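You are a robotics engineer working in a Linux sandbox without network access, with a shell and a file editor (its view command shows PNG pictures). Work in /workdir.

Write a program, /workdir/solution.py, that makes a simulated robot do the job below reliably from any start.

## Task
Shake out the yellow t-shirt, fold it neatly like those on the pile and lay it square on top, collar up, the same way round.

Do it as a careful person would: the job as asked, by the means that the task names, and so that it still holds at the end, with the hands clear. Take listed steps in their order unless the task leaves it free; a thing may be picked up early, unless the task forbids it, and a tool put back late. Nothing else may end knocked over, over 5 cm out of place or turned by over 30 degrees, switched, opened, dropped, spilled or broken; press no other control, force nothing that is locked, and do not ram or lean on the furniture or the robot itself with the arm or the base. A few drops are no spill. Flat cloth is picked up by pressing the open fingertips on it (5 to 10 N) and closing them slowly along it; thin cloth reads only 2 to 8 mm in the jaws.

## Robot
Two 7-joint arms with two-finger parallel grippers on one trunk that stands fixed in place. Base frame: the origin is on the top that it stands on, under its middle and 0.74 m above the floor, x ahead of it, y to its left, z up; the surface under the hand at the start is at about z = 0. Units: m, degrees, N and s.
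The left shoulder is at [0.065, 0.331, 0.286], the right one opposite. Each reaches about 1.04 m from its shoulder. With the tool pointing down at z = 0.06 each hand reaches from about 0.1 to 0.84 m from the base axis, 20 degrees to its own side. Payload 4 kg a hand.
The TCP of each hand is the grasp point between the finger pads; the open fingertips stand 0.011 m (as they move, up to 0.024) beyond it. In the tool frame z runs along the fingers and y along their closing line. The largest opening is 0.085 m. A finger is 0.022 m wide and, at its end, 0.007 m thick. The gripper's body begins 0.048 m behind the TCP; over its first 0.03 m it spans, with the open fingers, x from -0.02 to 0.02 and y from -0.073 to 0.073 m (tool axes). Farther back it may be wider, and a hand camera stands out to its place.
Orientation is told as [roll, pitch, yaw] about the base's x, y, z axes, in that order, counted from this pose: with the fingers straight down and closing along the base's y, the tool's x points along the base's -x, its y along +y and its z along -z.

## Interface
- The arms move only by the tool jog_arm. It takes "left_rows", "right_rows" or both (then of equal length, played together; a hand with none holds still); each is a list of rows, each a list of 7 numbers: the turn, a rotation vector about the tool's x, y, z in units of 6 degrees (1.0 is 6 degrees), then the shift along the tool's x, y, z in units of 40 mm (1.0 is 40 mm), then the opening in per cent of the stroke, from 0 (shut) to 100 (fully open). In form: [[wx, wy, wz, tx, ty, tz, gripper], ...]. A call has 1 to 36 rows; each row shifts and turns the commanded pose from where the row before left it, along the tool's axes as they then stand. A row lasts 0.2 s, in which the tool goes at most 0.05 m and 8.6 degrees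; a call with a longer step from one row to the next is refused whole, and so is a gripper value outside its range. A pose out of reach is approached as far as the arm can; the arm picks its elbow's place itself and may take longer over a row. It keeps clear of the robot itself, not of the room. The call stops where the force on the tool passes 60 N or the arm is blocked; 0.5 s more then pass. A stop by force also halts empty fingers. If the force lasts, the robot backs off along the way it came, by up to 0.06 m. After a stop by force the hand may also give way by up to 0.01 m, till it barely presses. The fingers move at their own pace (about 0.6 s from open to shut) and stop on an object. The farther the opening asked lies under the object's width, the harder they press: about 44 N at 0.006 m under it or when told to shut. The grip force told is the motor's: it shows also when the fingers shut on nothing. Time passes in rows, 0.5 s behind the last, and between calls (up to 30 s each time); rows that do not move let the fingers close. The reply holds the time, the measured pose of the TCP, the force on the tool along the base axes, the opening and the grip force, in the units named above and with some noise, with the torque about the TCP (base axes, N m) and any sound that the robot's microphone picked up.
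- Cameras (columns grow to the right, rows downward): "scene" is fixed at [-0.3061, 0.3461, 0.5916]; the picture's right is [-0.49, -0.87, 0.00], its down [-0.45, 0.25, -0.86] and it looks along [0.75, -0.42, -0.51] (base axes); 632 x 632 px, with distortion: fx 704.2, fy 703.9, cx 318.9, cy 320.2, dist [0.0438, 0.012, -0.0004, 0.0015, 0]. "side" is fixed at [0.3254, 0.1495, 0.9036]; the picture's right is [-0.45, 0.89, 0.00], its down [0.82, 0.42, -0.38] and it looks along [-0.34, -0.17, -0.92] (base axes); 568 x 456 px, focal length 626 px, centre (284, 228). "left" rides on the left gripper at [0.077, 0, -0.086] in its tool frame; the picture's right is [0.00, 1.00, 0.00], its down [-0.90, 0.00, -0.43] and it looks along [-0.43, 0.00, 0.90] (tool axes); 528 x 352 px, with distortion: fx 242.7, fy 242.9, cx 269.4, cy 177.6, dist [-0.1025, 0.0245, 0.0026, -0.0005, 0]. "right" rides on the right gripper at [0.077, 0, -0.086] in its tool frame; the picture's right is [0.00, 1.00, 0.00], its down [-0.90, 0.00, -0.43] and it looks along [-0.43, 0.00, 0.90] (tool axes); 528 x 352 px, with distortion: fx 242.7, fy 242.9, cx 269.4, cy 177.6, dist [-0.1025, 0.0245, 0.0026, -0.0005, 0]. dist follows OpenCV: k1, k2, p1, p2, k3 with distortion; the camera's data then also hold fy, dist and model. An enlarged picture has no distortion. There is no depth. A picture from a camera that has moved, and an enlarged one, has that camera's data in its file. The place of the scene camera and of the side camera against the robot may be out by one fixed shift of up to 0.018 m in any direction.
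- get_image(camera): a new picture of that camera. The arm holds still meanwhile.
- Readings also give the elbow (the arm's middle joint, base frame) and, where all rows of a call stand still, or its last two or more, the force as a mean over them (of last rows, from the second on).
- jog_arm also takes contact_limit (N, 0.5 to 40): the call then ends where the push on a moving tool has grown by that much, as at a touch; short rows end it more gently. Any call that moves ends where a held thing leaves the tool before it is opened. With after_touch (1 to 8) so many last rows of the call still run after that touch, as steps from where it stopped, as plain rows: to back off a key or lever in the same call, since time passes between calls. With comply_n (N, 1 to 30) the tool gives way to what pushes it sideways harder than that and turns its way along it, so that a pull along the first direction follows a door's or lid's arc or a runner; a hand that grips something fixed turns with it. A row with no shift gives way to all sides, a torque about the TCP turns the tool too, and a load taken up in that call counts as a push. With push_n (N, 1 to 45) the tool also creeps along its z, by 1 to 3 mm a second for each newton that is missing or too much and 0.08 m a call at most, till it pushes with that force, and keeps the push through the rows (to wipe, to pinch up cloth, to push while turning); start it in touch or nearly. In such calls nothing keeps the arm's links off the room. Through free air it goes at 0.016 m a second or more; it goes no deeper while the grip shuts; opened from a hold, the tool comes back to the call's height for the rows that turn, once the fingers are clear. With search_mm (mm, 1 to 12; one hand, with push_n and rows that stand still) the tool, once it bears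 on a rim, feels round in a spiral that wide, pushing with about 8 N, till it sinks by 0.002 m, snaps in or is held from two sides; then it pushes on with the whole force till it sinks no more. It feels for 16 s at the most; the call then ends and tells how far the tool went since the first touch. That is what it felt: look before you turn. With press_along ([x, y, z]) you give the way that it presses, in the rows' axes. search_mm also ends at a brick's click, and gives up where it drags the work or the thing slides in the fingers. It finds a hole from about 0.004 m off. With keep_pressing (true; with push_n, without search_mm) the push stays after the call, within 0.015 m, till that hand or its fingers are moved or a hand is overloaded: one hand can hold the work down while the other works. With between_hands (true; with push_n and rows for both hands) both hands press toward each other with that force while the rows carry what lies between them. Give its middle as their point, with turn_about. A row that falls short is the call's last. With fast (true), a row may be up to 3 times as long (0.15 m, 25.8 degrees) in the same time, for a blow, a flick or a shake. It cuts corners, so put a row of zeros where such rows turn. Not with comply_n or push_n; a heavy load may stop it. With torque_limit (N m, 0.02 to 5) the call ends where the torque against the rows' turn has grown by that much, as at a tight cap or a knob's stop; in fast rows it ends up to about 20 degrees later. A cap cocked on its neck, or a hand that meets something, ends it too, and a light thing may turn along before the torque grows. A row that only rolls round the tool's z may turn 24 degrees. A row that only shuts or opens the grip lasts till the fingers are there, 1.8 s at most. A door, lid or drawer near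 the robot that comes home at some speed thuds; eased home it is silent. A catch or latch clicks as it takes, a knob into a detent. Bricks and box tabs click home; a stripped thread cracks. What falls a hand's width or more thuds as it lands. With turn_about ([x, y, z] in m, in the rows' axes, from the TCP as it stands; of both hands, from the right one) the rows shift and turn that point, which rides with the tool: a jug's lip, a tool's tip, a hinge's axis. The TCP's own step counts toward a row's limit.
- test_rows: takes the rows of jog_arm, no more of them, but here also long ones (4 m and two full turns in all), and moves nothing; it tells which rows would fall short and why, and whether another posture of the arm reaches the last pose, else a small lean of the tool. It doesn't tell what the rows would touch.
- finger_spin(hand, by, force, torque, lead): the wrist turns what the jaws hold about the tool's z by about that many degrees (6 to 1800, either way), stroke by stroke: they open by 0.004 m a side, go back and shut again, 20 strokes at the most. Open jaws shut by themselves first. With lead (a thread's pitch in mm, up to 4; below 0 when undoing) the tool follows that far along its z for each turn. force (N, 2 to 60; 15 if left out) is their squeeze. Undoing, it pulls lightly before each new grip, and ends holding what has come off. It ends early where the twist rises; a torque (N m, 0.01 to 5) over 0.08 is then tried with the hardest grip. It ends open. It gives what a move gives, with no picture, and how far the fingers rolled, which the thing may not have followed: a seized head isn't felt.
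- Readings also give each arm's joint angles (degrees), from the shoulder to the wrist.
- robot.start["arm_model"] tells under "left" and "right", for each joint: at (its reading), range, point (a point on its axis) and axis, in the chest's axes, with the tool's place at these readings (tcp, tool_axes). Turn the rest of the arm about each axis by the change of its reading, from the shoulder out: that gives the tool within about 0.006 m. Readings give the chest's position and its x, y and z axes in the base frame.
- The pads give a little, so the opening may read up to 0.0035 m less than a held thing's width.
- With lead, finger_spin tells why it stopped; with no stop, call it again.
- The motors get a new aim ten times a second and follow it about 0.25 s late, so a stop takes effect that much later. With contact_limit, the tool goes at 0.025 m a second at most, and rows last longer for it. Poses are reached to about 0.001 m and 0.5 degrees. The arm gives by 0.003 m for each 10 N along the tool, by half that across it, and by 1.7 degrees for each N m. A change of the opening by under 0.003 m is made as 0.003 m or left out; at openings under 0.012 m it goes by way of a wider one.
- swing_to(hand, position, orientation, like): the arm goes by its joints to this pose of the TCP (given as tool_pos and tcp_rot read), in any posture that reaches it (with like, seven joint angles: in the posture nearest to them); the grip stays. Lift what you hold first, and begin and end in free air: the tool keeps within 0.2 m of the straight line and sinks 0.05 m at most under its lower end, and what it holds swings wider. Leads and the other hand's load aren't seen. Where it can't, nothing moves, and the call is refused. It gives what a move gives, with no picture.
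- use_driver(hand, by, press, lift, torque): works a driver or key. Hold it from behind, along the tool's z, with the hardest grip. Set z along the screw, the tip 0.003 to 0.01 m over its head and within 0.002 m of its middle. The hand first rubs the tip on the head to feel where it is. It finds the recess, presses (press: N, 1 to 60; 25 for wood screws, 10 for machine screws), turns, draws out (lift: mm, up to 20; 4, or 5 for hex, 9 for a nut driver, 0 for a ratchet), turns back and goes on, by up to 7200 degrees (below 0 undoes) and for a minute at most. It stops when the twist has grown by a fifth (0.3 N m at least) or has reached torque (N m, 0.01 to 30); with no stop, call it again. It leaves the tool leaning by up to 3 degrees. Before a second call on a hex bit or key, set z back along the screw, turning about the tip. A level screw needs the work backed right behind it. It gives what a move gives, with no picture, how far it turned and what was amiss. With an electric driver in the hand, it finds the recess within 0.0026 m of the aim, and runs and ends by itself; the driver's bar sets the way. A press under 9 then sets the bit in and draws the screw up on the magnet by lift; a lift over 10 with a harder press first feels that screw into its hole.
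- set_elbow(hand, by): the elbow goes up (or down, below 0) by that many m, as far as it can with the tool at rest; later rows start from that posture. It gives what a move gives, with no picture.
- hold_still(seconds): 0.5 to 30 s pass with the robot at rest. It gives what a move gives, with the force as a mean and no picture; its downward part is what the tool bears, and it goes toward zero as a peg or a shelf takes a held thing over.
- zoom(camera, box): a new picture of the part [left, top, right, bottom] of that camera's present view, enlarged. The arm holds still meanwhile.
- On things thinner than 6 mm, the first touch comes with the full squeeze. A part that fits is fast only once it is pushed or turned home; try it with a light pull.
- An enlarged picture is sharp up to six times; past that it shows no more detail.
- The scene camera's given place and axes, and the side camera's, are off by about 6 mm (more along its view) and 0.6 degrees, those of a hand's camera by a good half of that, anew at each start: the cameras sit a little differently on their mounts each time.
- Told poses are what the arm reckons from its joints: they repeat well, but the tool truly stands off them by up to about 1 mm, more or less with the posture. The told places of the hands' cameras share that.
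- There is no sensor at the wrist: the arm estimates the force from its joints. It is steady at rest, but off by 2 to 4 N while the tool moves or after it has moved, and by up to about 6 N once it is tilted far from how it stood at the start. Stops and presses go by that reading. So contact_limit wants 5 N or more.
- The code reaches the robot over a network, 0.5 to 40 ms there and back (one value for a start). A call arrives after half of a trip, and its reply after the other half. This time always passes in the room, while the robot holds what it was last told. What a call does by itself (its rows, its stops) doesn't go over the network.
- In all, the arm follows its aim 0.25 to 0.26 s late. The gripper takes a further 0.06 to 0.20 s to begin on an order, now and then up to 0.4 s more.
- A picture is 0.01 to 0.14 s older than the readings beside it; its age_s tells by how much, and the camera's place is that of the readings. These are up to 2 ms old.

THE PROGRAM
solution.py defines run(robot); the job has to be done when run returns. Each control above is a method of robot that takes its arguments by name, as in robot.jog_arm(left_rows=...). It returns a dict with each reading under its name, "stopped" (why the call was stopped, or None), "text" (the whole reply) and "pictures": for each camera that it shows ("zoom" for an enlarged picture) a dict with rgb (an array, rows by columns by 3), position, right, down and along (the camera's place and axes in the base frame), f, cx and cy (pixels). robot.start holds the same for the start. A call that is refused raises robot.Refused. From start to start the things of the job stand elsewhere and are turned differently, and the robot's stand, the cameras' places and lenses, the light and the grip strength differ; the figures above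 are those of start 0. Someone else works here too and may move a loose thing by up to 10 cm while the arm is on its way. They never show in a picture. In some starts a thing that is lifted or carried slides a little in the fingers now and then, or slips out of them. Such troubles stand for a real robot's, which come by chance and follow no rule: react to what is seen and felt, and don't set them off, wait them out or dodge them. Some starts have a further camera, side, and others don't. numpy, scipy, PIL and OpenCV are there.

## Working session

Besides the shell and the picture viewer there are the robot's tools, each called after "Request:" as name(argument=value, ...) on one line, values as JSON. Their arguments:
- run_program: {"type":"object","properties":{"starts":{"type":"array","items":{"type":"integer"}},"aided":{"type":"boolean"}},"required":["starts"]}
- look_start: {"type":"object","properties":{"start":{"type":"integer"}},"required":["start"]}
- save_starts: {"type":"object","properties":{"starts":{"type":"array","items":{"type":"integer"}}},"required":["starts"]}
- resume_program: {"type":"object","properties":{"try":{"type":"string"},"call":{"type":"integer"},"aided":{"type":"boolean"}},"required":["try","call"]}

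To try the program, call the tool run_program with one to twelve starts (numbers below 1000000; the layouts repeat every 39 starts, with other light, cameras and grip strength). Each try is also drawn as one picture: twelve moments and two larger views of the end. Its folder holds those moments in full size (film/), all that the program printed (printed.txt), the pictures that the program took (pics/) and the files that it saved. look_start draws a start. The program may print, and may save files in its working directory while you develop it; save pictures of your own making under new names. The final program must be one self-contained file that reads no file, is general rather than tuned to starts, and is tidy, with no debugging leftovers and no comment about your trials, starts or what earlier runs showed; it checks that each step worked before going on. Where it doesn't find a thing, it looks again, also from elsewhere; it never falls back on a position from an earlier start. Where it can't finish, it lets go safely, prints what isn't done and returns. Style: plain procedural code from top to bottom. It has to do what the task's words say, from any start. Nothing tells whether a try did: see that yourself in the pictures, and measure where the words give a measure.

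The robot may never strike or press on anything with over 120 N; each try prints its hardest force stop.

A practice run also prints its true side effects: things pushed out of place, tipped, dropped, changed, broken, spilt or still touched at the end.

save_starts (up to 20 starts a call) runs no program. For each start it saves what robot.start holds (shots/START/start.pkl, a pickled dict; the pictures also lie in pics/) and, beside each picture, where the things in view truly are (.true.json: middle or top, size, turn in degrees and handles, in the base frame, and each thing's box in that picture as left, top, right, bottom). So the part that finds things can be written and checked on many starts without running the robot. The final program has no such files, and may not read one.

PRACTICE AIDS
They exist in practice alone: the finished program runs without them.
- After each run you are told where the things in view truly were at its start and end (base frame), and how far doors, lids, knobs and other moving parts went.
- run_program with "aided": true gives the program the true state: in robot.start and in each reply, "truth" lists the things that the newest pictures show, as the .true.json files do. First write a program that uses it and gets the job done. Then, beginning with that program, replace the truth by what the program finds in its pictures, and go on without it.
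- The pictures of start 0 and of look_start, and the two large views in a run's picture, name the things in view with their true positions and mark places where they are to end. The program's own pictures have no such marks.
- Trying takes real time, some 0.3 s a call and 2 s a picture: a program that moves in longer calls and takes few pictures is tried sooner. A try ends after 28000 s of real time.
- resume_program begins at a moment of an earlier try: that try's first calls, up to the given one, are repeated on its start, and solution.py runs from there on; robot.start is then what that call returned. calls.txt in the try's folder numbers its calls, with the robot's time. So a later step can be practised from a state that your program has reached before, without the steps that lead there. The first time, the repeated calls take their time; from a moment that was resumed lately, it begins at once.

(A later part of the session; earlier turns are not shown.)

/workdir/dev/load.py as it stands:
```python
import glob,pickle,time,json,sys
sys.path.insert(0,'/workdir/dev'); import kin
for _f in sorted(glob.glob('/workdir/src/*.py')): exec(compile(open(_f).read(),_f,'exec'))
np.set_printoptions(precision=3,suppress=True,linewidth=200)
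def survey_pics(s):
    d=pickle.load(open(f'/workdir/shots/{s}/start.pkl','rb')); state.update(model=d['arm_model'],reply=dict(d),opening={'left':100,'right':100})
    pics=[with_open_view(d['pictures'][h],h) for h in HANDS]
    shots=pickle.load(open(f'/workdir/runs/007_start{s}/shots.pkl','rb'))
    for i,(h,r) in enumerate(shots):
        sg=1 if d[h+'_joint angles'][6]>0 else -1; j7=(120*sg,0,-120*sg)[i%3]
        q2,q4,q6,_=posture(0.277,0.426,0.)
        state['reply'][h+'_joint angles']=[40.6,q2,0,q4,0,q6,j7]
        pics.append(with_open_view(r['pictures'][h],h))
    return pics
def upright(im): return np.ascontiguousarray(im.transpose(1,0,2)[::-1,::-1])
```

Request:
run_program(starts=[2,4,8,10,11,22,24,5,16,17,7,30], aided=true)

```text
start 2: the program ran to its end; ended at 362 s after 151 calls; force stops 0; side effects: none; picture: runs/013_start2/film.png
truly, at the start (base frame, m): yellow t-shirt middle [0.389, 0.078, 0.03], its own corners (two of the hem, then the upper outer ends) [[0.317, 0.113, 0.002], [0.373, 0.052, 0.005], [0.361, -0.004, 0.001], [0.352, 0.176, 0.001]], the middle of its top edge [0.482, 0.034, 0.009], 18% lying open; folded red t-shirt middle [0.297, -0.37, 0.052], turned -90.0 degrees; folded cream t-shirt middle [0.308, -0.371, 0.031], turned -89.0 degrees; folded green t-shirt middle [0.299, -0.368, 0.01], turned -91.0 degrees
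truly, at the end (base frame, m): yellow t-shirt middle [0.293, -0.374, 0.077], its own corners (two of the hem, then the upper outer ends) [[0.427, -0.338, 0.074], [0.398, -0.43, 0.1], [0.253, -0.456, 0.071], [0.301, -0.362, 0.067]], the middle of its top edge [0.392, -0.349, 0.076], 26% lying open; folded red t-shirt middle [0.297, -0.37, 0.052], turned -90.0 degrees; folded cream t-shirt middle [0.308, -0.371, 0.031], turned -89.0 degrees; folded green t-shirt middle [0.299, -0.368, 0.01], turned -91.0 degrees
trying again: the fingers did not get hold of the cloth

start 4: the program ran to its end; ended at 320 s after 142 calls; force stops 0; side effects: none; picture: runs/013_start4/film.png
truly, at the start (base frame, m): yellow t-shirt middle [0.378, 0.223, 0.03], its own corners (two of the hem, then the upper outer ends) [[0.312, 0.269, 0.002], [0.357, 0.2, 0.005], [0.337, 0.147, 0.001], [0.356, 0.326, 0.001]], the middle of its top edge [0.462, 0.166, 0.009], 17% lying open; folded red t-shirt middle [0.347, -0.27, 0.052], turned -90.0 degrees; folded cream t-shirt middle [0.358, -0.271, 0.031], turned -89.0 degrees; folded green t-shirt middle [0.35, -0.268, 0.01], turned -91.0 degrees
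truly, at the end (base frame, m): yellow t-shirt middle [0.312, -0.276, 0.075], its own corners (two of the hem, then the upper outer ends) [[0.456, -0.199, 0.073], [0.473, -0.313, 0.077], [0.311, -0.299, 0.111], [0.264, -0.164, 0.045]], the middle of its top edge [0.339, -0.325, 0.117], 31% lying open; folded red t-shirt middle [0.347, -0.27, 0.052], turned -90.0 degrees; folded cream t-shirt middle [0.358, -0.271, 0.031], turned -89.0 degrees; folded green t-shirt middle [0.35, -0.268, 0.01], turned -91.0 degrees
trying again: the shirt has been moved

start 8: the program ran to its end; ended at 561 s after 216 calls; force stops 0; side effects: none; picture: runs/013_start8/film.png
truly, at the start (base frame, m): yellow t-shirt middle [0.394, 0.146, 0.03], its own corners (two of the hem, then the upper outer ends) [[0.322, 0.181, 0.002], [0.378, 0.12, 0.005], [0.366, 0.064, 0.001], [0.358, 0.244, 0.001]], the middle of its top edge [0.487, 0.102, 0.009], 18% lying open; folded red t-shirt middle [0.297, -0.32, 0.052], turned -90.0 degrees
truly, at the end (base frame, m): yellow t-shirt middle [0.302, 0.14, 0.017], its own corners (two of the hem, then the upper outer ends) [[0.366, 0.23, 0.035], [0.367, 0.389, 0.002], [0.405, 0.262, 0.006], [0.303, -0.067, 0.012]], the middle of its top edge [0.314, 0.061, 0.002], 36% lying open; folded red t-shirt middle [0.297, -0.32, 0.052], turned -90.0 degrees; folded cream t-shirt middle [0.308, -0.321, 0.031], turned -89.0 degrees
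trying again: the fingers did not get hold of the cloth
trying again: the left hand did not get to its place
trying again: the left hand did not get to its place
trying again: the arms have no room for the next step
trying again: the fingers did not get hold of the cloth
trying again: the left hand did not get to its place
trying again: the left hand did not get to its place
CRASH SystemError('too long')

start 10: the program ran to its end; ended at 432 s after 178 calls; force stops 0; side effects: none; picture: runs/013_start10/film.png
truly, at the start (base frame, m): yellow t-shirt middle [0.314, 0.099, 0.03], its own corners (two of the hem, then the upper outer ends) [[0.236, 0.117, 0.002], [0.304, 0.07, 0.005], [0.306, 0.013, 0.001], [0.256, 0.186, 0.001]], the middle of its top edge [0.414, 0.078, 0.009], 18% lying open; folded red t-shirt middle [0.297, -0.37, 0.052], turned -90.0 degrees; folded cream t-shirt middle [0.308, -0.371, 0.031], turned -89.0 degrees; folded green t-shirt middle [0.299, -0.368, 0.01], turned -91.0 degrees
truly, at the end (base frame, m): yellow t-shirt middle [0.265, -0.289, 0.052], its own corners (two of the hem, then the upper outer ends) [[0.354, -0.328, 0.096], [0.407, -0.404, 0.076], [0.279, -0.215, 0.028], [0.256, -0.224, 0.022]], the middle of its top edge [0.214, -0.189, 0.002], 34% lying open; folded red t-shirt middle [0.297, -0.37, 0.052], turned -90.0 degrees
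trying again: the left hand did not get to its place
trying again: the fingers did not get hold of the cloth

start 11: the program ran to its end; ended at 560 s after 217 calls; force stops 0; side effects: none; picture: runs/013_start11/film.png
truly, at the start (base frame, m): yellow t-shirt middle [0.401, 0.138, 0.03], its own corners (two of the hem, then the upper outer ends) [[0.321, 0.133, 0.002], [0.399, 0.108, 0.005], [0.416, 0.053, 0.001], [0.32, 0.205, 0.001]], the middle of its top edge [0.503, 0.146, 0.009], 18% lying open; folded red t-shirt middle [0.347, -0.32, 0.052], turned -90.0 degrees; folded cream t-shirt middle [0.358, -0.321, 0.031], turned -89.0 degrees; folded green t-shirt middle [0.35, -0.318, 0.01], turned -91.0 degrees
truly, at the end (base frame, m): yellow t-shirt middle [0.508, 0.035, 0.007], its own corners (two of the hem, then the upper outer ends) [[0.347, 0.162, 0.002], [0.594, 0.343, 0.002], [0.335, 0.073, 0.007], [0.466, -0.202, 0.009]], the middle of its top edge [0.498, -0.157, 0.006], 54% lying open; folded red t-shirt middle [0.347, -0.32, 0.052], turned -90.0 degrees; folded cream t-shirt middle [0.358, -0.321, 0.031], turned -89.0 degrees; folded green t-shirt middle [0.35, -0.318, 0.01], turned -91.0 degrees
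trying again: the fingers did not get hold of the cloth
trying again: the left hand did not get to its place
CRASH SystemError('too long')

start 22: the program ran to its end; ended at 562 s after 214 calls; force stops 0; side effects: none; picture: runs/013_start22/film.png
truly, at the start (base frame, m): yellow t-shirt middle [0.393, 0.069, 0.03], its own corners (two of the hem, then the upper outer ends) [[0.322, 0.109, 0.002], [0.374, 0.044, 0.005], [0.359, -0.01, 0.001], [0.361, 0.17, 0.001]], the middle of its top edge [0.482, 0.021, 0.009], 18% lying open; folded red t-shirt middle [0.297, -0.42, 0.052], turned -90.0 degrees; folded cream t-shirt middle [0.308, -0.421, 0.031], turned -89.0 degrees; folded green t-shirt middle [0.3, -0.417, 0.01], turned -91.0 degrees
truly, at the end (base frame, m): yellow t-shirt middle [0.331, 0.092, 0.004], its own corners (two of the hem, then the upper outer ends) [[0.334, 0.391, 0.022], [0.611, 0.201, 0.008], [0.47, -0.161, 0.006], [0.057, 0.126, 0.014]], the middle of its top edge [0.203, -0.089, 0.002], 98% lying open
CRASH SystemError('too long')

start 24: the program ran to its end; ended at 524 s after 215 calls; force stops 0; side effects: none; picture: runs/013_start24/film.png
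truly, at the start (base frame, m): yellow t-shirt middle [0.418, 0.046, 0.03], its own corners (two of the hem, then the upper outer ends) [[0.339, 0.059, 0.002], [0.41, 0.016, 0.005], [0.414, -0.041, 0.001], [0.355, 0.129, 0.001]], the middle of its top edge [0.519, 0.031, 0.009], 18% lying open; folded red t-shirt middle [0.347, -0.42, 0.052], turned -90.0 degrees; folded cream t-shirt middle [0.358, -0.421, 0.031], turned -89.0 degrees; folded green t-shirt middle [0.349, -0.418, 0.01], turned -91.0 degrees
truly, at the end (base frame, m): yellow t-shirt middle [0.3, -0.32, 0.05], its own corners (two of the hem, then the upper outer ends) [[0.457, -0.379, 0.077], [0.447, -0.462, 0.076], [0.253, -0.279, 0.005], [0.271, -0.245, 0.005]], the middle of its top edge [0.224, -0.185, 0.002], 32% lying open; folded red t-shirt middle [0.346, -0.421, 0.052], turned -90.0 degrees; folded cream t-shirt middle [0.358, -0.421, 0.031], turned -89.0 degrees
trying again: the shirt has been moved
trying again: the shirt has been moved
trying again: the fingers did not get hold of the cloth

start 5: the program ran to its end; ended at 240 s after 85 calls; force stops 0; side effects: none; picture: runs/013_start5/film.png
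truly, at the start (base frame, m): yellow t-shirt middle [0.368, -0.081, 0.03], its own corners (two of the hem, then the upper outer ends) [[0.309, -0.136, 0.002], [0.386, -0.106, 0.005], [0.434, -0.138, 0.001], [0.263, -0.08, 0.001]], the middle of its top edge [0.442, -0.011, 0.009], 18% lying open; folded red t-shirt middle [0.613, -0.405, 0.052], turned -45.0 degrees; folded cream t-shirt middle [0.622, -0.397, 0.031], turned -44.0 degrees; folded green t-shirt middle [0.613, -0.401, 0.01], turned -46.0 degrees
truly, at the end (base frame, m): yellow t-shirt middle [0.417, -0.064, 0.005], its own corners (two of the hem, then the upper outer ends) [[0.446, -0.341, 0.002], [0.668, -0.17, 0.023], [0.367, 0.042, 0.013], [0.186, -0.096, 0.008]], the middle of its top edge [0.321, 0.12, 0.002], 80% lying open; folded red t-shirt middle [0.613, -0.405, 0.052], turned -45.0 degrees; folded cream t-shirt middle [0.622, -0.398, 0.031], turned -44.0 degrees; folded green t-shirt middle [0.613, -0.401, 0.01], turned -46.0 degrees
trying again: the fingers did not get hold of the cloth
starting over: the left hand did not get to its place
CRASH Trouble('the left hand did not get to its place')

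start 16: the program ran to its end; ended at 561 s after 250 calls; force stops 0; side effects: none; picture: runs/013_start16/film.png
truly, at the start (base frame, m): yellow t-shirt middle [0.359, 0.048, 0.03], its own corners (two of the hem, then the upper outer ends) [[0.279, 0.039, 0.002], [0.359, 0.017, 0.005], [0.379, -0.036, 0.001], [0.275, 0.111, 0.001]], the middle of its top edge [0.46, 0.061, 0.009], 18% lying open; folded red t-shirt middle [0.613, -0.335, 0.052], turned -45.0 degrees; folded cream t-shirt middle [0.622, -0.327, 0.031], turned -44.0 degrees; folded green t-shirt middle [0.613, -0.331, 0.01], turned -46.0 degrees
truly, at the end (base frame, m): yellow t-shirt middle [0.307, -0.09, 0.011], its own corners (two of the hem, then the upper outer ends) [[0.278, 0.232, 0.005], [0.384, -0.063, 0.002], [0.323, -0.335, 0.008], [0.327, -0.09, 0.006]], the middle of its top edge [0.386, -0.214, 0.002], 40% lying open
trying again: the fingers did not get hold of the cloth
trying again: the fingers did not get hold of the cloth
starting over: the right hand did not get to its place
starting over: the right hand did not get to its place
starting over: the right hand did not get to its place
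starting over: the right hand did not get to its place
starting over: the right hand did not get to its place
starting over: the right hand did not get to its place
starting over: the right hand did not get to its place
starting over: the right hand did not get to its place
starting over: the right hand did not get to its place
starting over: the right hand did not get to its place
starting over: the right hand did not get to its place
starting over: the right hand did not get to its place
starting over: the right hand did not get to its place
trying again: the fingers did not get hold of the cloth
trying again: the fingers did not get hold of the cloth
starting over: the right hand did not get to its place
trying again: the fingers did not get hold of the cloth
trying again: the fingers did not get hold of the cloth
trying again: the right hand did not get to its place
CRASH SystemError('too long')

start 17: the program ran to its end; ended at 494 s after 206 calls; force stops 0; side effects: wash tee is still touched; picture: runs/013_start17/film.png
truly, at the start (base frame, m): yellow t-shirt middle [0.291, -0.123, 0.03], its own corners (two of the hem, then the upper outer ends) [[0.211, -0.132, 0.002], [0.291, -0.154, 0.005], [0.31, -0.207, 0.001], [0.207, -0.059, 0.001]], the middle of its top edge [0.392, -0.11, 0.009], 18% lying open; folded red t-shirt middle [0.542, -0.405, 0.052], turned -45.0 degrees; folded cream t-shirt middle [0.551, -0.397, 0.031], turned -44.0 degrees; folded green t-shirt middle [0.542, -0.401, 0.01], turned -46.0 degrees
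truly, at the end (base frame, m): yellow t-shirt middle [0.291, -0.474, 0.32], its own corners (two of the hem, then the upper outer ends) [[0.261, -0.447, 0.62], [0.351, -0.434, 0.345], [0.37, -0.482, 0.098], [0.254, -0.446, 0.239]], the middle of its top edge [0.308, -0.53, 0.147], 8% lying open
trying again: the arms have no room for the next step
trying again: the arms have no room for the next step
trying again: the arm was stopped: stopped in row 7 (left hand): the arm was blocked (upper arm on something outside); the commanded pose is now the measured one
trying again: the fingers did not get hold of the cloth
trying again: the left hand did not get to its place
starting over: the left hand did not get to its place
CRASH Trouble('the right hand did not get to its place')

start 7: the program ran to its end; ended at 50 s after 26 calls; force stops 0; side effects: none; picture: runs/013_start7/film.png
truly, at the start (base frame, m): yellow t-shirt middle [0.206, -0.028, 0.03], its own corners (two of the hem, then the upper outer ends) [[0.144, -0.079, 0.002], [0.222, -0.054, 0.005], [0.268, -0.088, 0.001], [0.101, -0.021, 0.001]], the middle of its top edge [0.284, 0.037, 0.009], 17% lying open; folded red t-shirt middle [0.542, -0.335, 0.052], turned -45.0 degrees; folded cream t-shirt middle [0.551, -0.327, 0.031], turned -44.0 degrees; folded green t-shirt middle [0.542, -0.331, 0.01], turned -46.0 degrees
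truly, at the end (base frame, m): yellow t-shirt middle [0.206, -0.028, 0.03], its own corners (two of the hem, then the upper outer ends) [[0.144, -0.079, 0.002], [0.222, -0.054, 0.005], [0.268, -0.088, 0.001], [0.101, -0.021, 0.001]], the middle of its top edge [0.284, 0.037, 0.009], 17% lying open; folded red t-shirt middle [0.542, -0.335, 0.052], turned -45.0 degrees; folded cream t-shirt middle [0.551, -0.327, 0.031], turned -44.0 degrees; folded green t-shirt middle [0.542, -0.331, 0.01], turned -46.0 degrees
CRASH Trouble('the pile and its collar were not made out')

start 30: the program ran to its end; ended at 376 s after 152 calls; force stops 0; side effects: none; picture: runs/013_start30/film.png
truly, at the start (base frame, m): yellow t-shirt middle [0.362, 0.081, 0.03], its own corners (two of the hem, then the upper outer ends) [[0.316, 0.015, 0.002], [0.385, 0.06, 0.005], [0.438, 0.039, 0.001], [0.259, 0.06, 0.001]], the middle of its top edge [0.42, 0.165, 0.009], 17% lying open
truly, at the end (base frame, m): yellow t-shirt middle [0.832, 0.06, 0.075], its own corners (two of the hem, then the upper outer ends) [[0.77, 0.192, 0.066], [0.892, 0.161, 0.085], [0.903, 0.087, 0.077], [0.771, 0.097, 0.074]], the middle of its top edge [0.827, 0.148, 0.073], 26% lying open; folded red t-shirt middle [0.823, 0.045, 0.052], turned -1.0 degrees
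trying again: the arm was stopped: stopped in row 10 (left hand): the arm was blocked (upper arm on something outside); the commanded pose is now the measured one
starting over: the arm was stopped: stopped in row 3 (left hand): the arm was blocked (upper arm on something outside); the commanded pose is now the measured one
trying again: the cloth is not in the fingers
starting over: the arm was stopped: stopped in row 11 (left hand): the arm was blocked (upper arm on something outside); the commanded pose is now the measured one
```

```bash
cd /workdir; python3 dev/views.py v/a.png 10 196 runs/013_start2 runs/013_start4 runs/013_start10 runs/013_start24 runs/013_start30; python3 dev/views.py v/b.png 10 196 runs/013_start8 runs/013_start11 runs/013_start22 runs/013_start5 runs/013_start17
```

```text
(no output)
```

View /workdir/v/a.png

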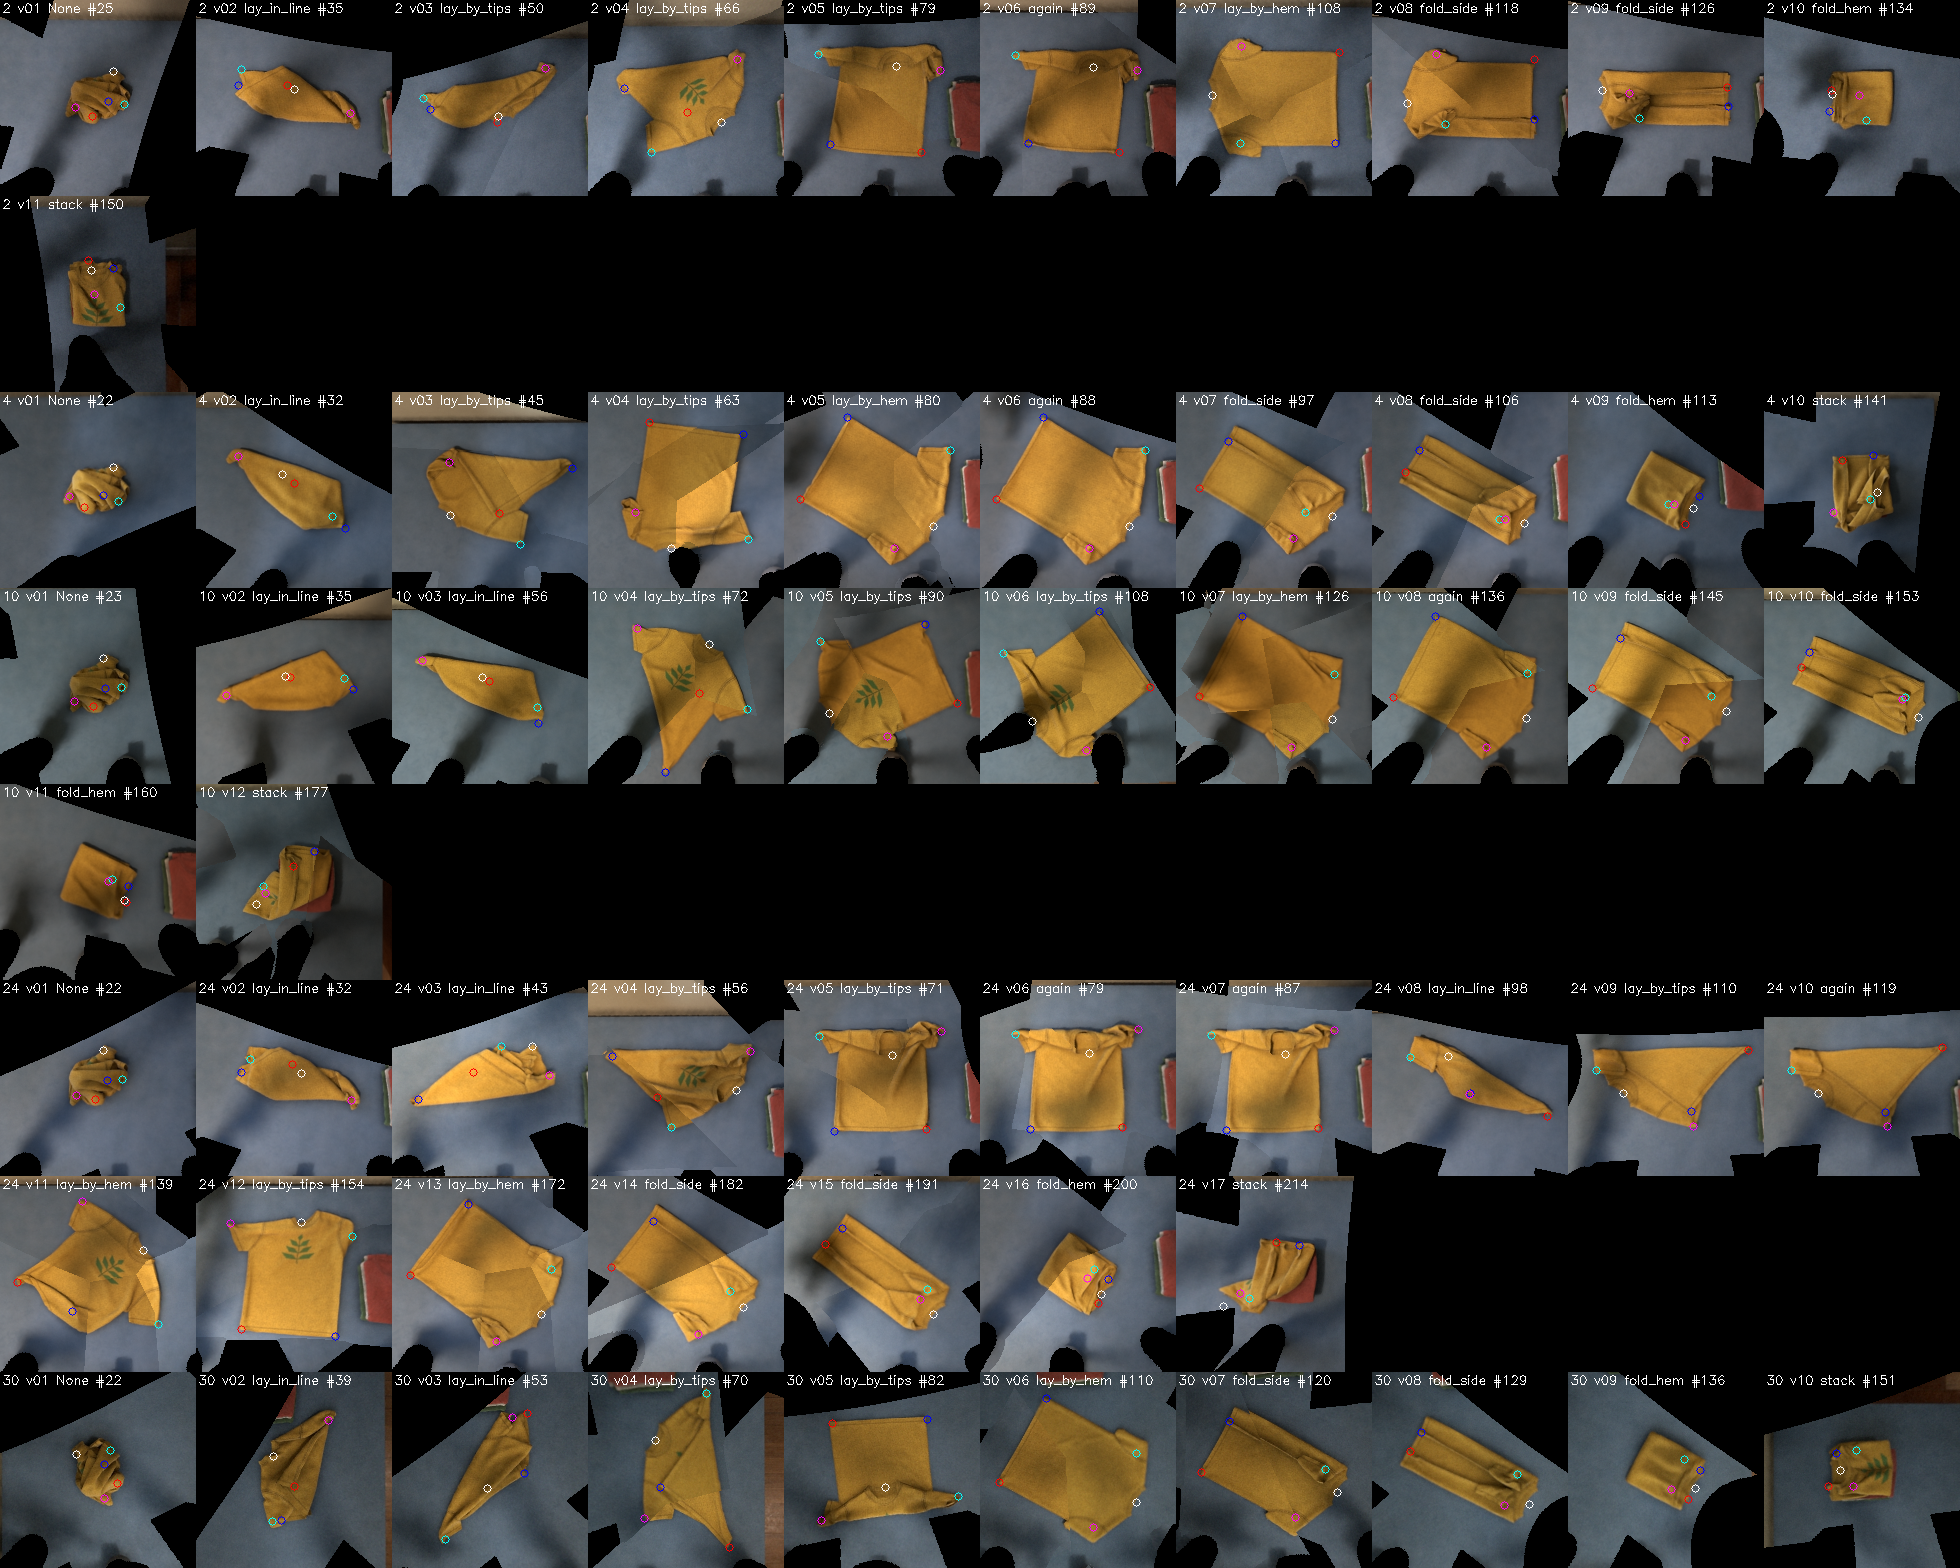

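View /workdir/v/b.png

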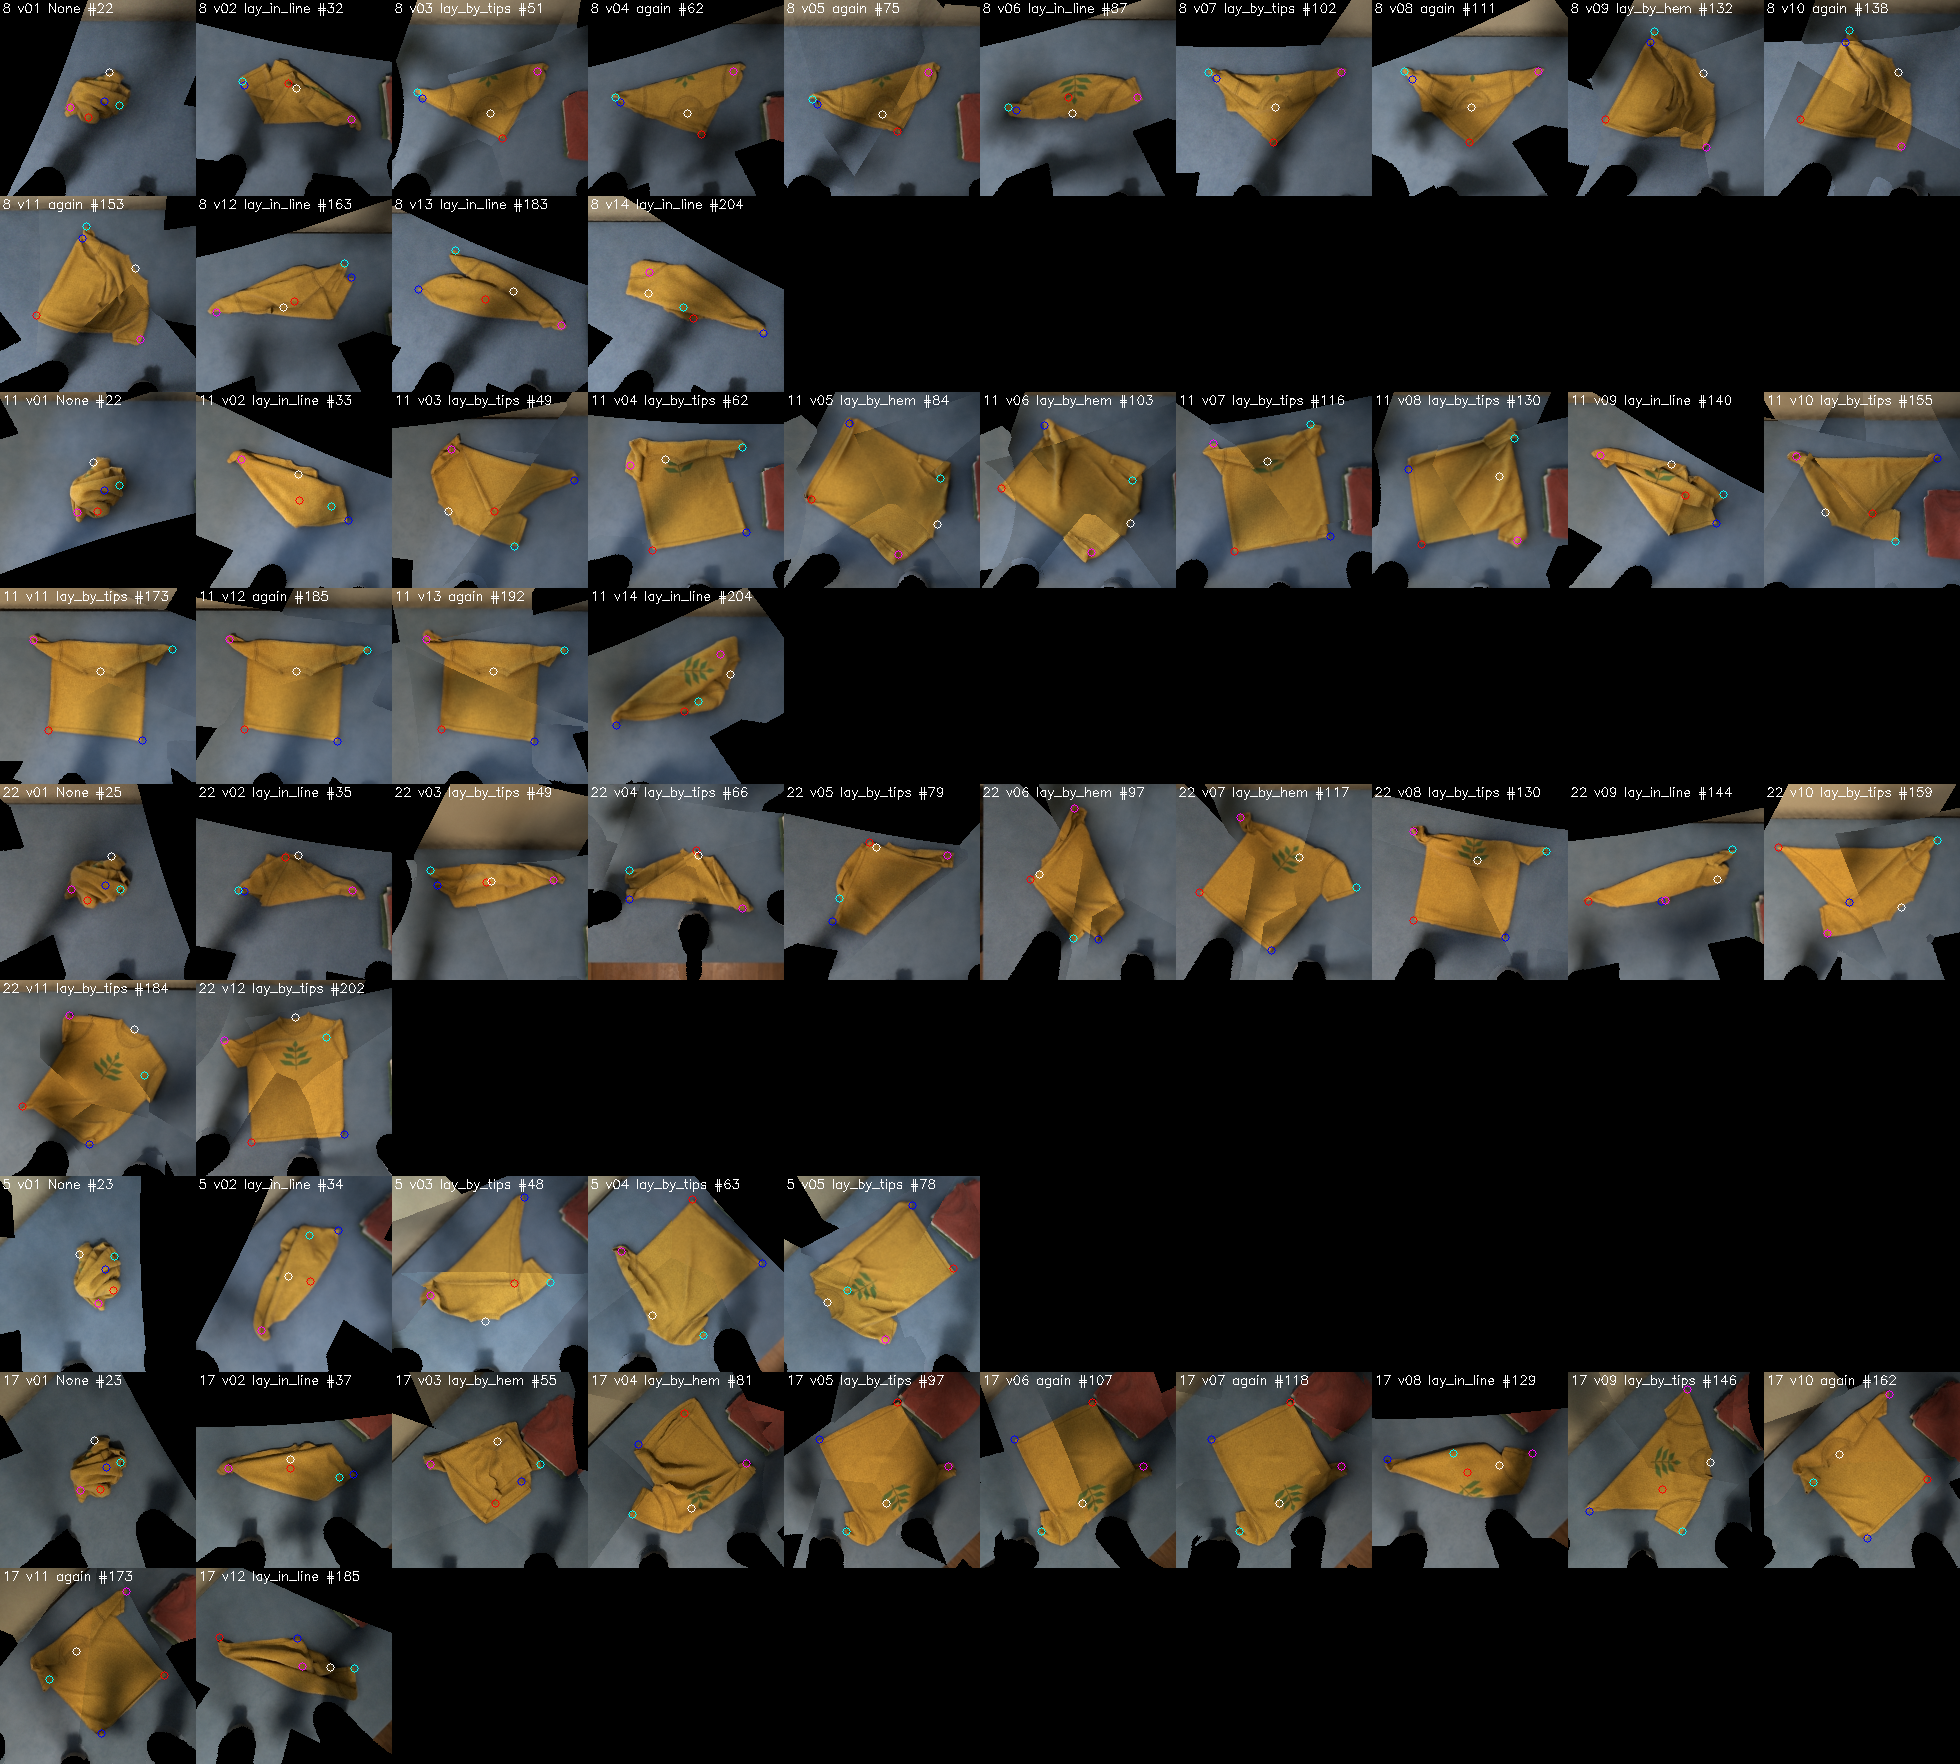

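```bash
cd /workdir; for s in 8 10 11 5 16 17 30; do echo == $s; grep -E -B2 "did not get to|blocked|no room" runs/013_start$s/log.txt | grep -v "^--" | cut -c1-420 | head -14; done
```

```text
== 8
  167  590 #65 pinched l[  0.31    0.001   0.006 248.329] F[-3.9, 0.4, 13.0] w3.2/37 e0.02 r[   0.415    0.268    0.007 -111.595] F[-1.1, 0.9, 8.0] w3.2/12 e0.01
  167  621 #66 TEXT jog_arm left hand out of reach, approached as far as the arm can: row 1 (row 1: the arm would meet the other arm; short by 0.003 m and 1.0 degrees) | left joints allow a turn about the tool's z of: [360.0, -230.0] | right joints allow a turn about the tool's z of: [200.0, -190.0] l[0.3081, 0.0095, 0.0455] q[42.2, 32.7, -8.5, 130.6, 1.7, 0.3, -118.9] r[0.4174, 0.2577, 0.0477] q[36.1, 70.6, -50.1, 5
  170  621 #66 PRINT trying again: the left hand did not get to its place
  264 1104 #102 plan [0.12 0.01 0.   0.   0.   0.   0.   0.   0.01 0.01]
  269 1121 #105 TEXT jog_arm left hand out of reach, approached as far as the arm can: row 3 (row 3: joint 4 at its end (1 is at the shoulder); short by 0.022 m and 0.0 degrees) | left joints allow a turn about the tool's z of: [340.0, -20.0] | right joints allow a turn about the tool's z of: [170.0, -200.0] l[0.2984, 0.2365, 0.0546] q[-28.8, 62.0, -85.8, 145.0, 83.3, 64.7, -157.2] r[0.5304, 0.4384, 0.0342] q[52.9, 8
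  275 1121 #105 PRINT trying again: the left hand did not get to its place
  338 1440 #132 fit [[0, -1], [1, 1]] [  0.162   0.23  -17.624] 0.095
  338 1441 #132 plan [0.27 0.21 0.01 0.   0.   0.   0.   0.   0.01 0.01]
  338 1441 #132 PRINT trying again: the arms have no room for the next step
  449 1878 #172 set_elbow right
  450 1889 #173 TEXT jog_arm right hand out of reach, approached as far as the arm can: row 5 (row 5: the arm would meet the robot's body; short by 0.026 m and 1.0 degrees) | left joints allow a turn about the tool's z of: [90.0, -360.0] | right joints allow a turn about the tool's z of: [150.0, -330.0] l[0.5384, 0.2044, 0.1867] q[21.7, 31.2, 11.4, 87.7, -6.9, 61.6, 135.4] r[0.0189, -0.0129, 0.2025] q[62.3, 7.0, -11.
  452 1889 #173 PRINT trying again: the left hand did not get to its place
  493 2087 #189 set_elbow right
  501 2139 #192 TEXT jog_arm right hand out of reach, approached as far as the arm can: row 5 (row 5: the arm would meet the robot's body; short by 0.043 m and 2.0 degrees) | left joints allow a turn about the tool's z of: [100.0, -360.0] | right joints allow a turn about the tool's z of: [0.0, -80.0] l[0.5158, 0.2021, 0.1883] q[6.6, 29.4, -13.5, 91.3, 7.5, 60.0, 124.4] r[0.0109, -0.0263, 0.2127] q[41.3, 10.3, -22.3,
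== 10
  117  443 #40 stretched 0.505 l[ 0.525  0.127  0.479 38.692] F[-2.3, -2.2, 1.8] w3.6/34 e0.03 r[   0.038   -0.049    0.478 -172.612] F[-0.4, 0.9, 1.4] w3.6/34 e0.01
  122  519 #44 TEXT jog_arm right hand out of reach, approached as far as the arm can: row 6 (row 6: the arm would meet the robot's body; short by 0.018 m and 0.0 degrees) | left joints allow a turn about the tool's z of: [110.0, -360.0] | right joints allow a turn about the tool's z of: [10.0, 0.0] l[0.497, 0.1812, 0.159] q[33.9, 30.0, 22.7, 97.4, -13.9, 55.0, 135.6] r[0.0281, -0.004, 0.1705] q[80.2, 16.6, -14.2, 11
  124  519 #44 PRINT trying again: the left hand did not get to its place
== 11
  475 2117 #185 plan [0.17 0.12 0.01 0.   0.   0.   0.   0.   0.   0.  ]
  475 2122 #186 TEXT jog_arm right hand out of reach, approached as far as the arm can: row 10 (row 10: joint 4 at its end (1 is at the shoulder); short by 0.033 m and 2.0 degrees) | left joints allow a turn about the tool's z of: [180.0, -190.0] | right joints allow a turn about the tool's z of: [180.0, -160.0] l[0.4669, 0.4392, 0.4306] q[-11.5, 15.2, 5.4, 65.9, -1.5, 99.0, 1.4] r[0.3133, 0.3581, 0.1847] q[73.5, 72.
  481 2122 #186 PRINT trying again: the left hand did not get to its place
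== 5
  233  995 #83 let go l[  0.442  -0.325   0.118 215.041] F[1.0, -0.3, 0.1] w43.1/0 e0.02 r[   0.668   -0.165    0.117 -144.826] F[1.0, -0.9, 0.4] w42.5/0 e0.03
  233  997 #84 TEXT jog_arm left hand out of reach, approached as far as the arm can: row 5 (row 5: the arm would meet the other arm; short by 0.012 m and 1.0 degrees) | left joints allow a turn about the tool's z of: [70.0, -80.0] l[0.4397, -0.3209, 0.1605] q[57.6, 66.9, -13.3, 21.4, 12.8, 82.1, -97.4] r[0.6643, -0.1683, 0.1387] q[17.5, 43.9, 11.7, 74.8, -19.6, 53.1, 36.0]
  235  997 #84 PRINT starting over: the left hand did not get to its place
    ~~~~~^^^^^^^^^^^^^
  File "solution.py", line 343, in move
    raise Trouble(f"the {hand} hand did not get to its place")
<run_path>.Trouble: the left hand did not get to its place
    ~~~~~^^^^^^^^^^^^^
  File "solution.py", line 343, in move
    raise Trouble(f"the {hand} hand did not get to its place")
<run_path>.Trouble: the left hand did not get to its place
== 16
  222  842 #83 set_elbow right
  223  846 #85 TEXT jog_arm right hand out of reach, approached as far as the arm can: row 11 (row 11: joint 1 at its end (1 is at the shoulder); short by 0.006 m and 3.0 degrees) | left joints allow a turn about the tool's z of: [30.0, -360.0] | right joints allow a turn about the tool's z of: [140.0, -220.0] l[0.1159, 0.121, 0.271] q[56.4, -10.3, -14.6, 122.2, -3.0, 67.7, 145.1] r[0.3765, -0.0584, 0.4722] q[175.2, 
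  226  846 #85 PRINT starting over: the right hand did not get to its place
  229  849 #88 set_elbow right
  233  856 #91 TEXT jog_arm right hand out of reach, approached as far as the arm can: row 11 (row 11: joint 1 at its end (1 is at the shoulder); short by 0.005 m and 2.0 degrees) | left joints allow a turn about the tool's z of: [30.0, -360.0] | right joints allow a turn about the tool's z of: [140.0, -220.0] l[0.1124, 0.1338, 0.2736] q[56.3, -12.5, -14.0, 123.2, -3.4, 69.0, 146.0] r[0.3758, -0.0585, 0.4706] q[175.7
  236  856 #91 PRINT starting over: the right hand did not get to its place
  240  860 #94 set_elbow right
  244  866 #97 TEXT jog_arm right hand out of reach, approached as far as the arm can: row 11 (row 11: joint 1 at its end (1 is at the shoulder); short by 0.009 m and 4.0 degrees) | left joints allow a turn about the tool's z of: [30.0, -350.0] | right joints allow a turn about the tool's z of: [140.0, -220.0] l[0.1121, 0.1343, 0.2828] q[56.3, -13.1, -13.8, 121.8, -3.4, 71.0, 146.2] r[0.3773, -0.0622, 0.4713] q[175.4
  247  866 #97 PRINT starting over: the right hand did not get to its place
  250  870 #100 set_elbow right
  254  877 #103 TEXT jog_arm right hand out of reach, approached as far as the arm can: row 11 (row 11: joint 1 at its end (1 is at the shoulder); short by 0.007 m and 3.0 degrees) | left joints allow a turn about the tool's z of: [30.0, -350.0] | right joints allow a turn about the tool's z of: [140.0, -220.0] l[0.1121, 0.134, 0.2926] q[56.3, -13.6, -13.6, 120.2, -3.5, 73.0, 146.3] r[0.3773, -0.0593, 0.4716] q[175.5
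  257  877 #103 PRINT starting over: the right hand did not get to its place
  260  880 #106 set_elbow right
  264  886 #109 TEXT jog_arm right hand out of reach, approached as far as the arm can: row 11 (row 11: joint 1 at its end (1 is at the shoulder); short by 0.006 m and 3.0 degrees) | left joints allow a turn about the tool's z of: [30.0, -340.0] | right joints allow a turn about the tool's z of: [140.0, -220.0] l[0.112, 0.1338, 0.303] q[56.3, -14.0, -13.3, 118.6, -3.5, 75.1, 146.4] r[0.3763, -0.0589, 0.4717] q[175.2,
== 17
  234  989 #97 fit [[0, -1], [1, 1]] [  0.503  -0.088 209.842] 0.063
  234  990 #97 plan [0.27 0.02 0.01 0.   0.01 0.01 0.01 0.   0.   0.07]
  234  990 #97 PRINT trying again: the arms have no room for the next step
  254 1008 #107 fit [[0, -1], [1, 1]] [  0.505  -0.089 210.449] 0.061
  254 1009 #107 plan [0.27 0.02 0.01 0.   0.01 0.01 0.01 0.   0.   0.07]
  254 1009 #107 PRINT trying again: the arms have no room for the next step
  357 1466 #151 stretched 0.421 l[ 0.217  0.029  0.477 10.165] F[0.2, -0.9, 0.6] w3.7/33 e0.03 r[   0.498   -0.301    0.478 -243.411] F[-2.1, 2.7, 0.1] w4.1/33 e0.03
  366 1543 #155 release l[ 0.368  0.146  0.013 10.1  ] F[1.4, 0.1, 2.5] w3.3/33 e0.08 r[   0.637   -0.177    0.013 -243.4  ] F[-1.1, 2.4, 0.0] w4.1/32 e0.05
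  366 1557 #156 STOPPED jog_arm stopped in row 7 (left hand): the arm was blocked (upper arm on something outside); the commanded pose is now the measured one [([0.3906, 0.1613, 0.0376], [-0.5, 2.9, -1.7]), ([0.6646, -0.1548, 0.0383], [0.4, 0.8, 2.4])]
  368 1557 #156 PRINT trying again: the arm was stopped: stopped in row 7 (left hand): the arm was blocked (upper arm on something outside); the commanded pose is now the measured one
  463 1871 #191 stretched 0.284 l[  0.253  -0.003   0.54  110.303] F[-1.5, -2.2, -0.3] w3.3/28 e0.02 r[   0.36    -0.278    0.54  -249.738] F[-0.5, 3.1, 0.4] w3.3/36 e0.05
  466 1902 #194 TEXT jog_arm right hand out of reach, approached as far as the arm can: row 7 (row 7: joint 6 at its end (1 is at the shoulder); short by 0.007 m and 3.0 degrees) | left joints allow a turn about the tool's z of: [230.0, -140.0] | right joints allow a turn about the tool's z of: [130.0, -240.0] | hardest press of base, trunk or arm so far: 58 N | stops so far: 1 l[0.002, -0.0999, 0.514] q[72.2, 18.6, 
  469 1902 #194 PRINT trying again: the left hand did not get to its place
  485 1992 #202 set_elbow right
== 30
   70  103 #25 closed r[   0.255    0.053    0.003 -145.101] F[-1.0, -2.6, 8.6] w6.8/7 e0.03
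   70  103 #25 pinched r[   0.255    0.053    0.003 -145.101] F[-1.0, -2.6, 8.6] w6.8/7 e0.03
   72  152 #27 STOPPED jog_arm stopped in row 10 (left hand): the arm was blocked (upper arm on something outside); the commanded pose is now the measured one [([0.2568, 0.2405, 0.3585], [0.7, 0.7, -0.4]), ([0.2515, -0.2287, 0.3746], [-0.6, -0.9, -1.5])]
   75  152 #27 PRINT trying again: the arm was stopped: stopped in row 10 (left hand): the arm was blocked (upper arm on something outside); the commanded pose is now the measured one
   75  152 #27 let go l[ 0.257  0.241  0.348 36.1  ] F[0.7, 0.7, -0.4] w85.1/0 e0.01 r[   0.252   -0.228    0.351 -180.2  ] F[-0.6, -0.9, -1.5] w6.4/6 e0.01
   79  183 #30 STOPPED jog_arm stopped in row 3 (left hand): the arm was blocked (upper arm on something outside); the commanded pose is now the measured one [([0.2576, 0.239, 0.3779], [0.5, 0.8, -0.4]), ([0.2521, -0.228, 0.3739], [-0.8, -0.1, -1.7])]
   80  183 #30 PRINT starting over: the arm was stopped: stopped in row 3 (left hand): the arm was blocked (upper arm on something outside); the commanded pose is now the measured one
  256 1234 #94 DONE lay_by_hem
  265 1245 #99 set_elbow right
  266 1250 #101 STOPPED jog_arm stopped in row 11 (left hand): the arm was blocked (upper arm on something outside); the commanded pose is now the measured one [([0.2521, 0.2216, 0.3153], [0.1, 0.5, 0.3]), ([0.2363, -0.2363, 0.3097], [-1.0, -0.1, 0.0])]
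  271 1250 #101 PRINT starting over: the arm was stopped: stopped in row 11 (left hand): the arm was blocked (upper arm on something outside); the commanded pose is now the measured one
```

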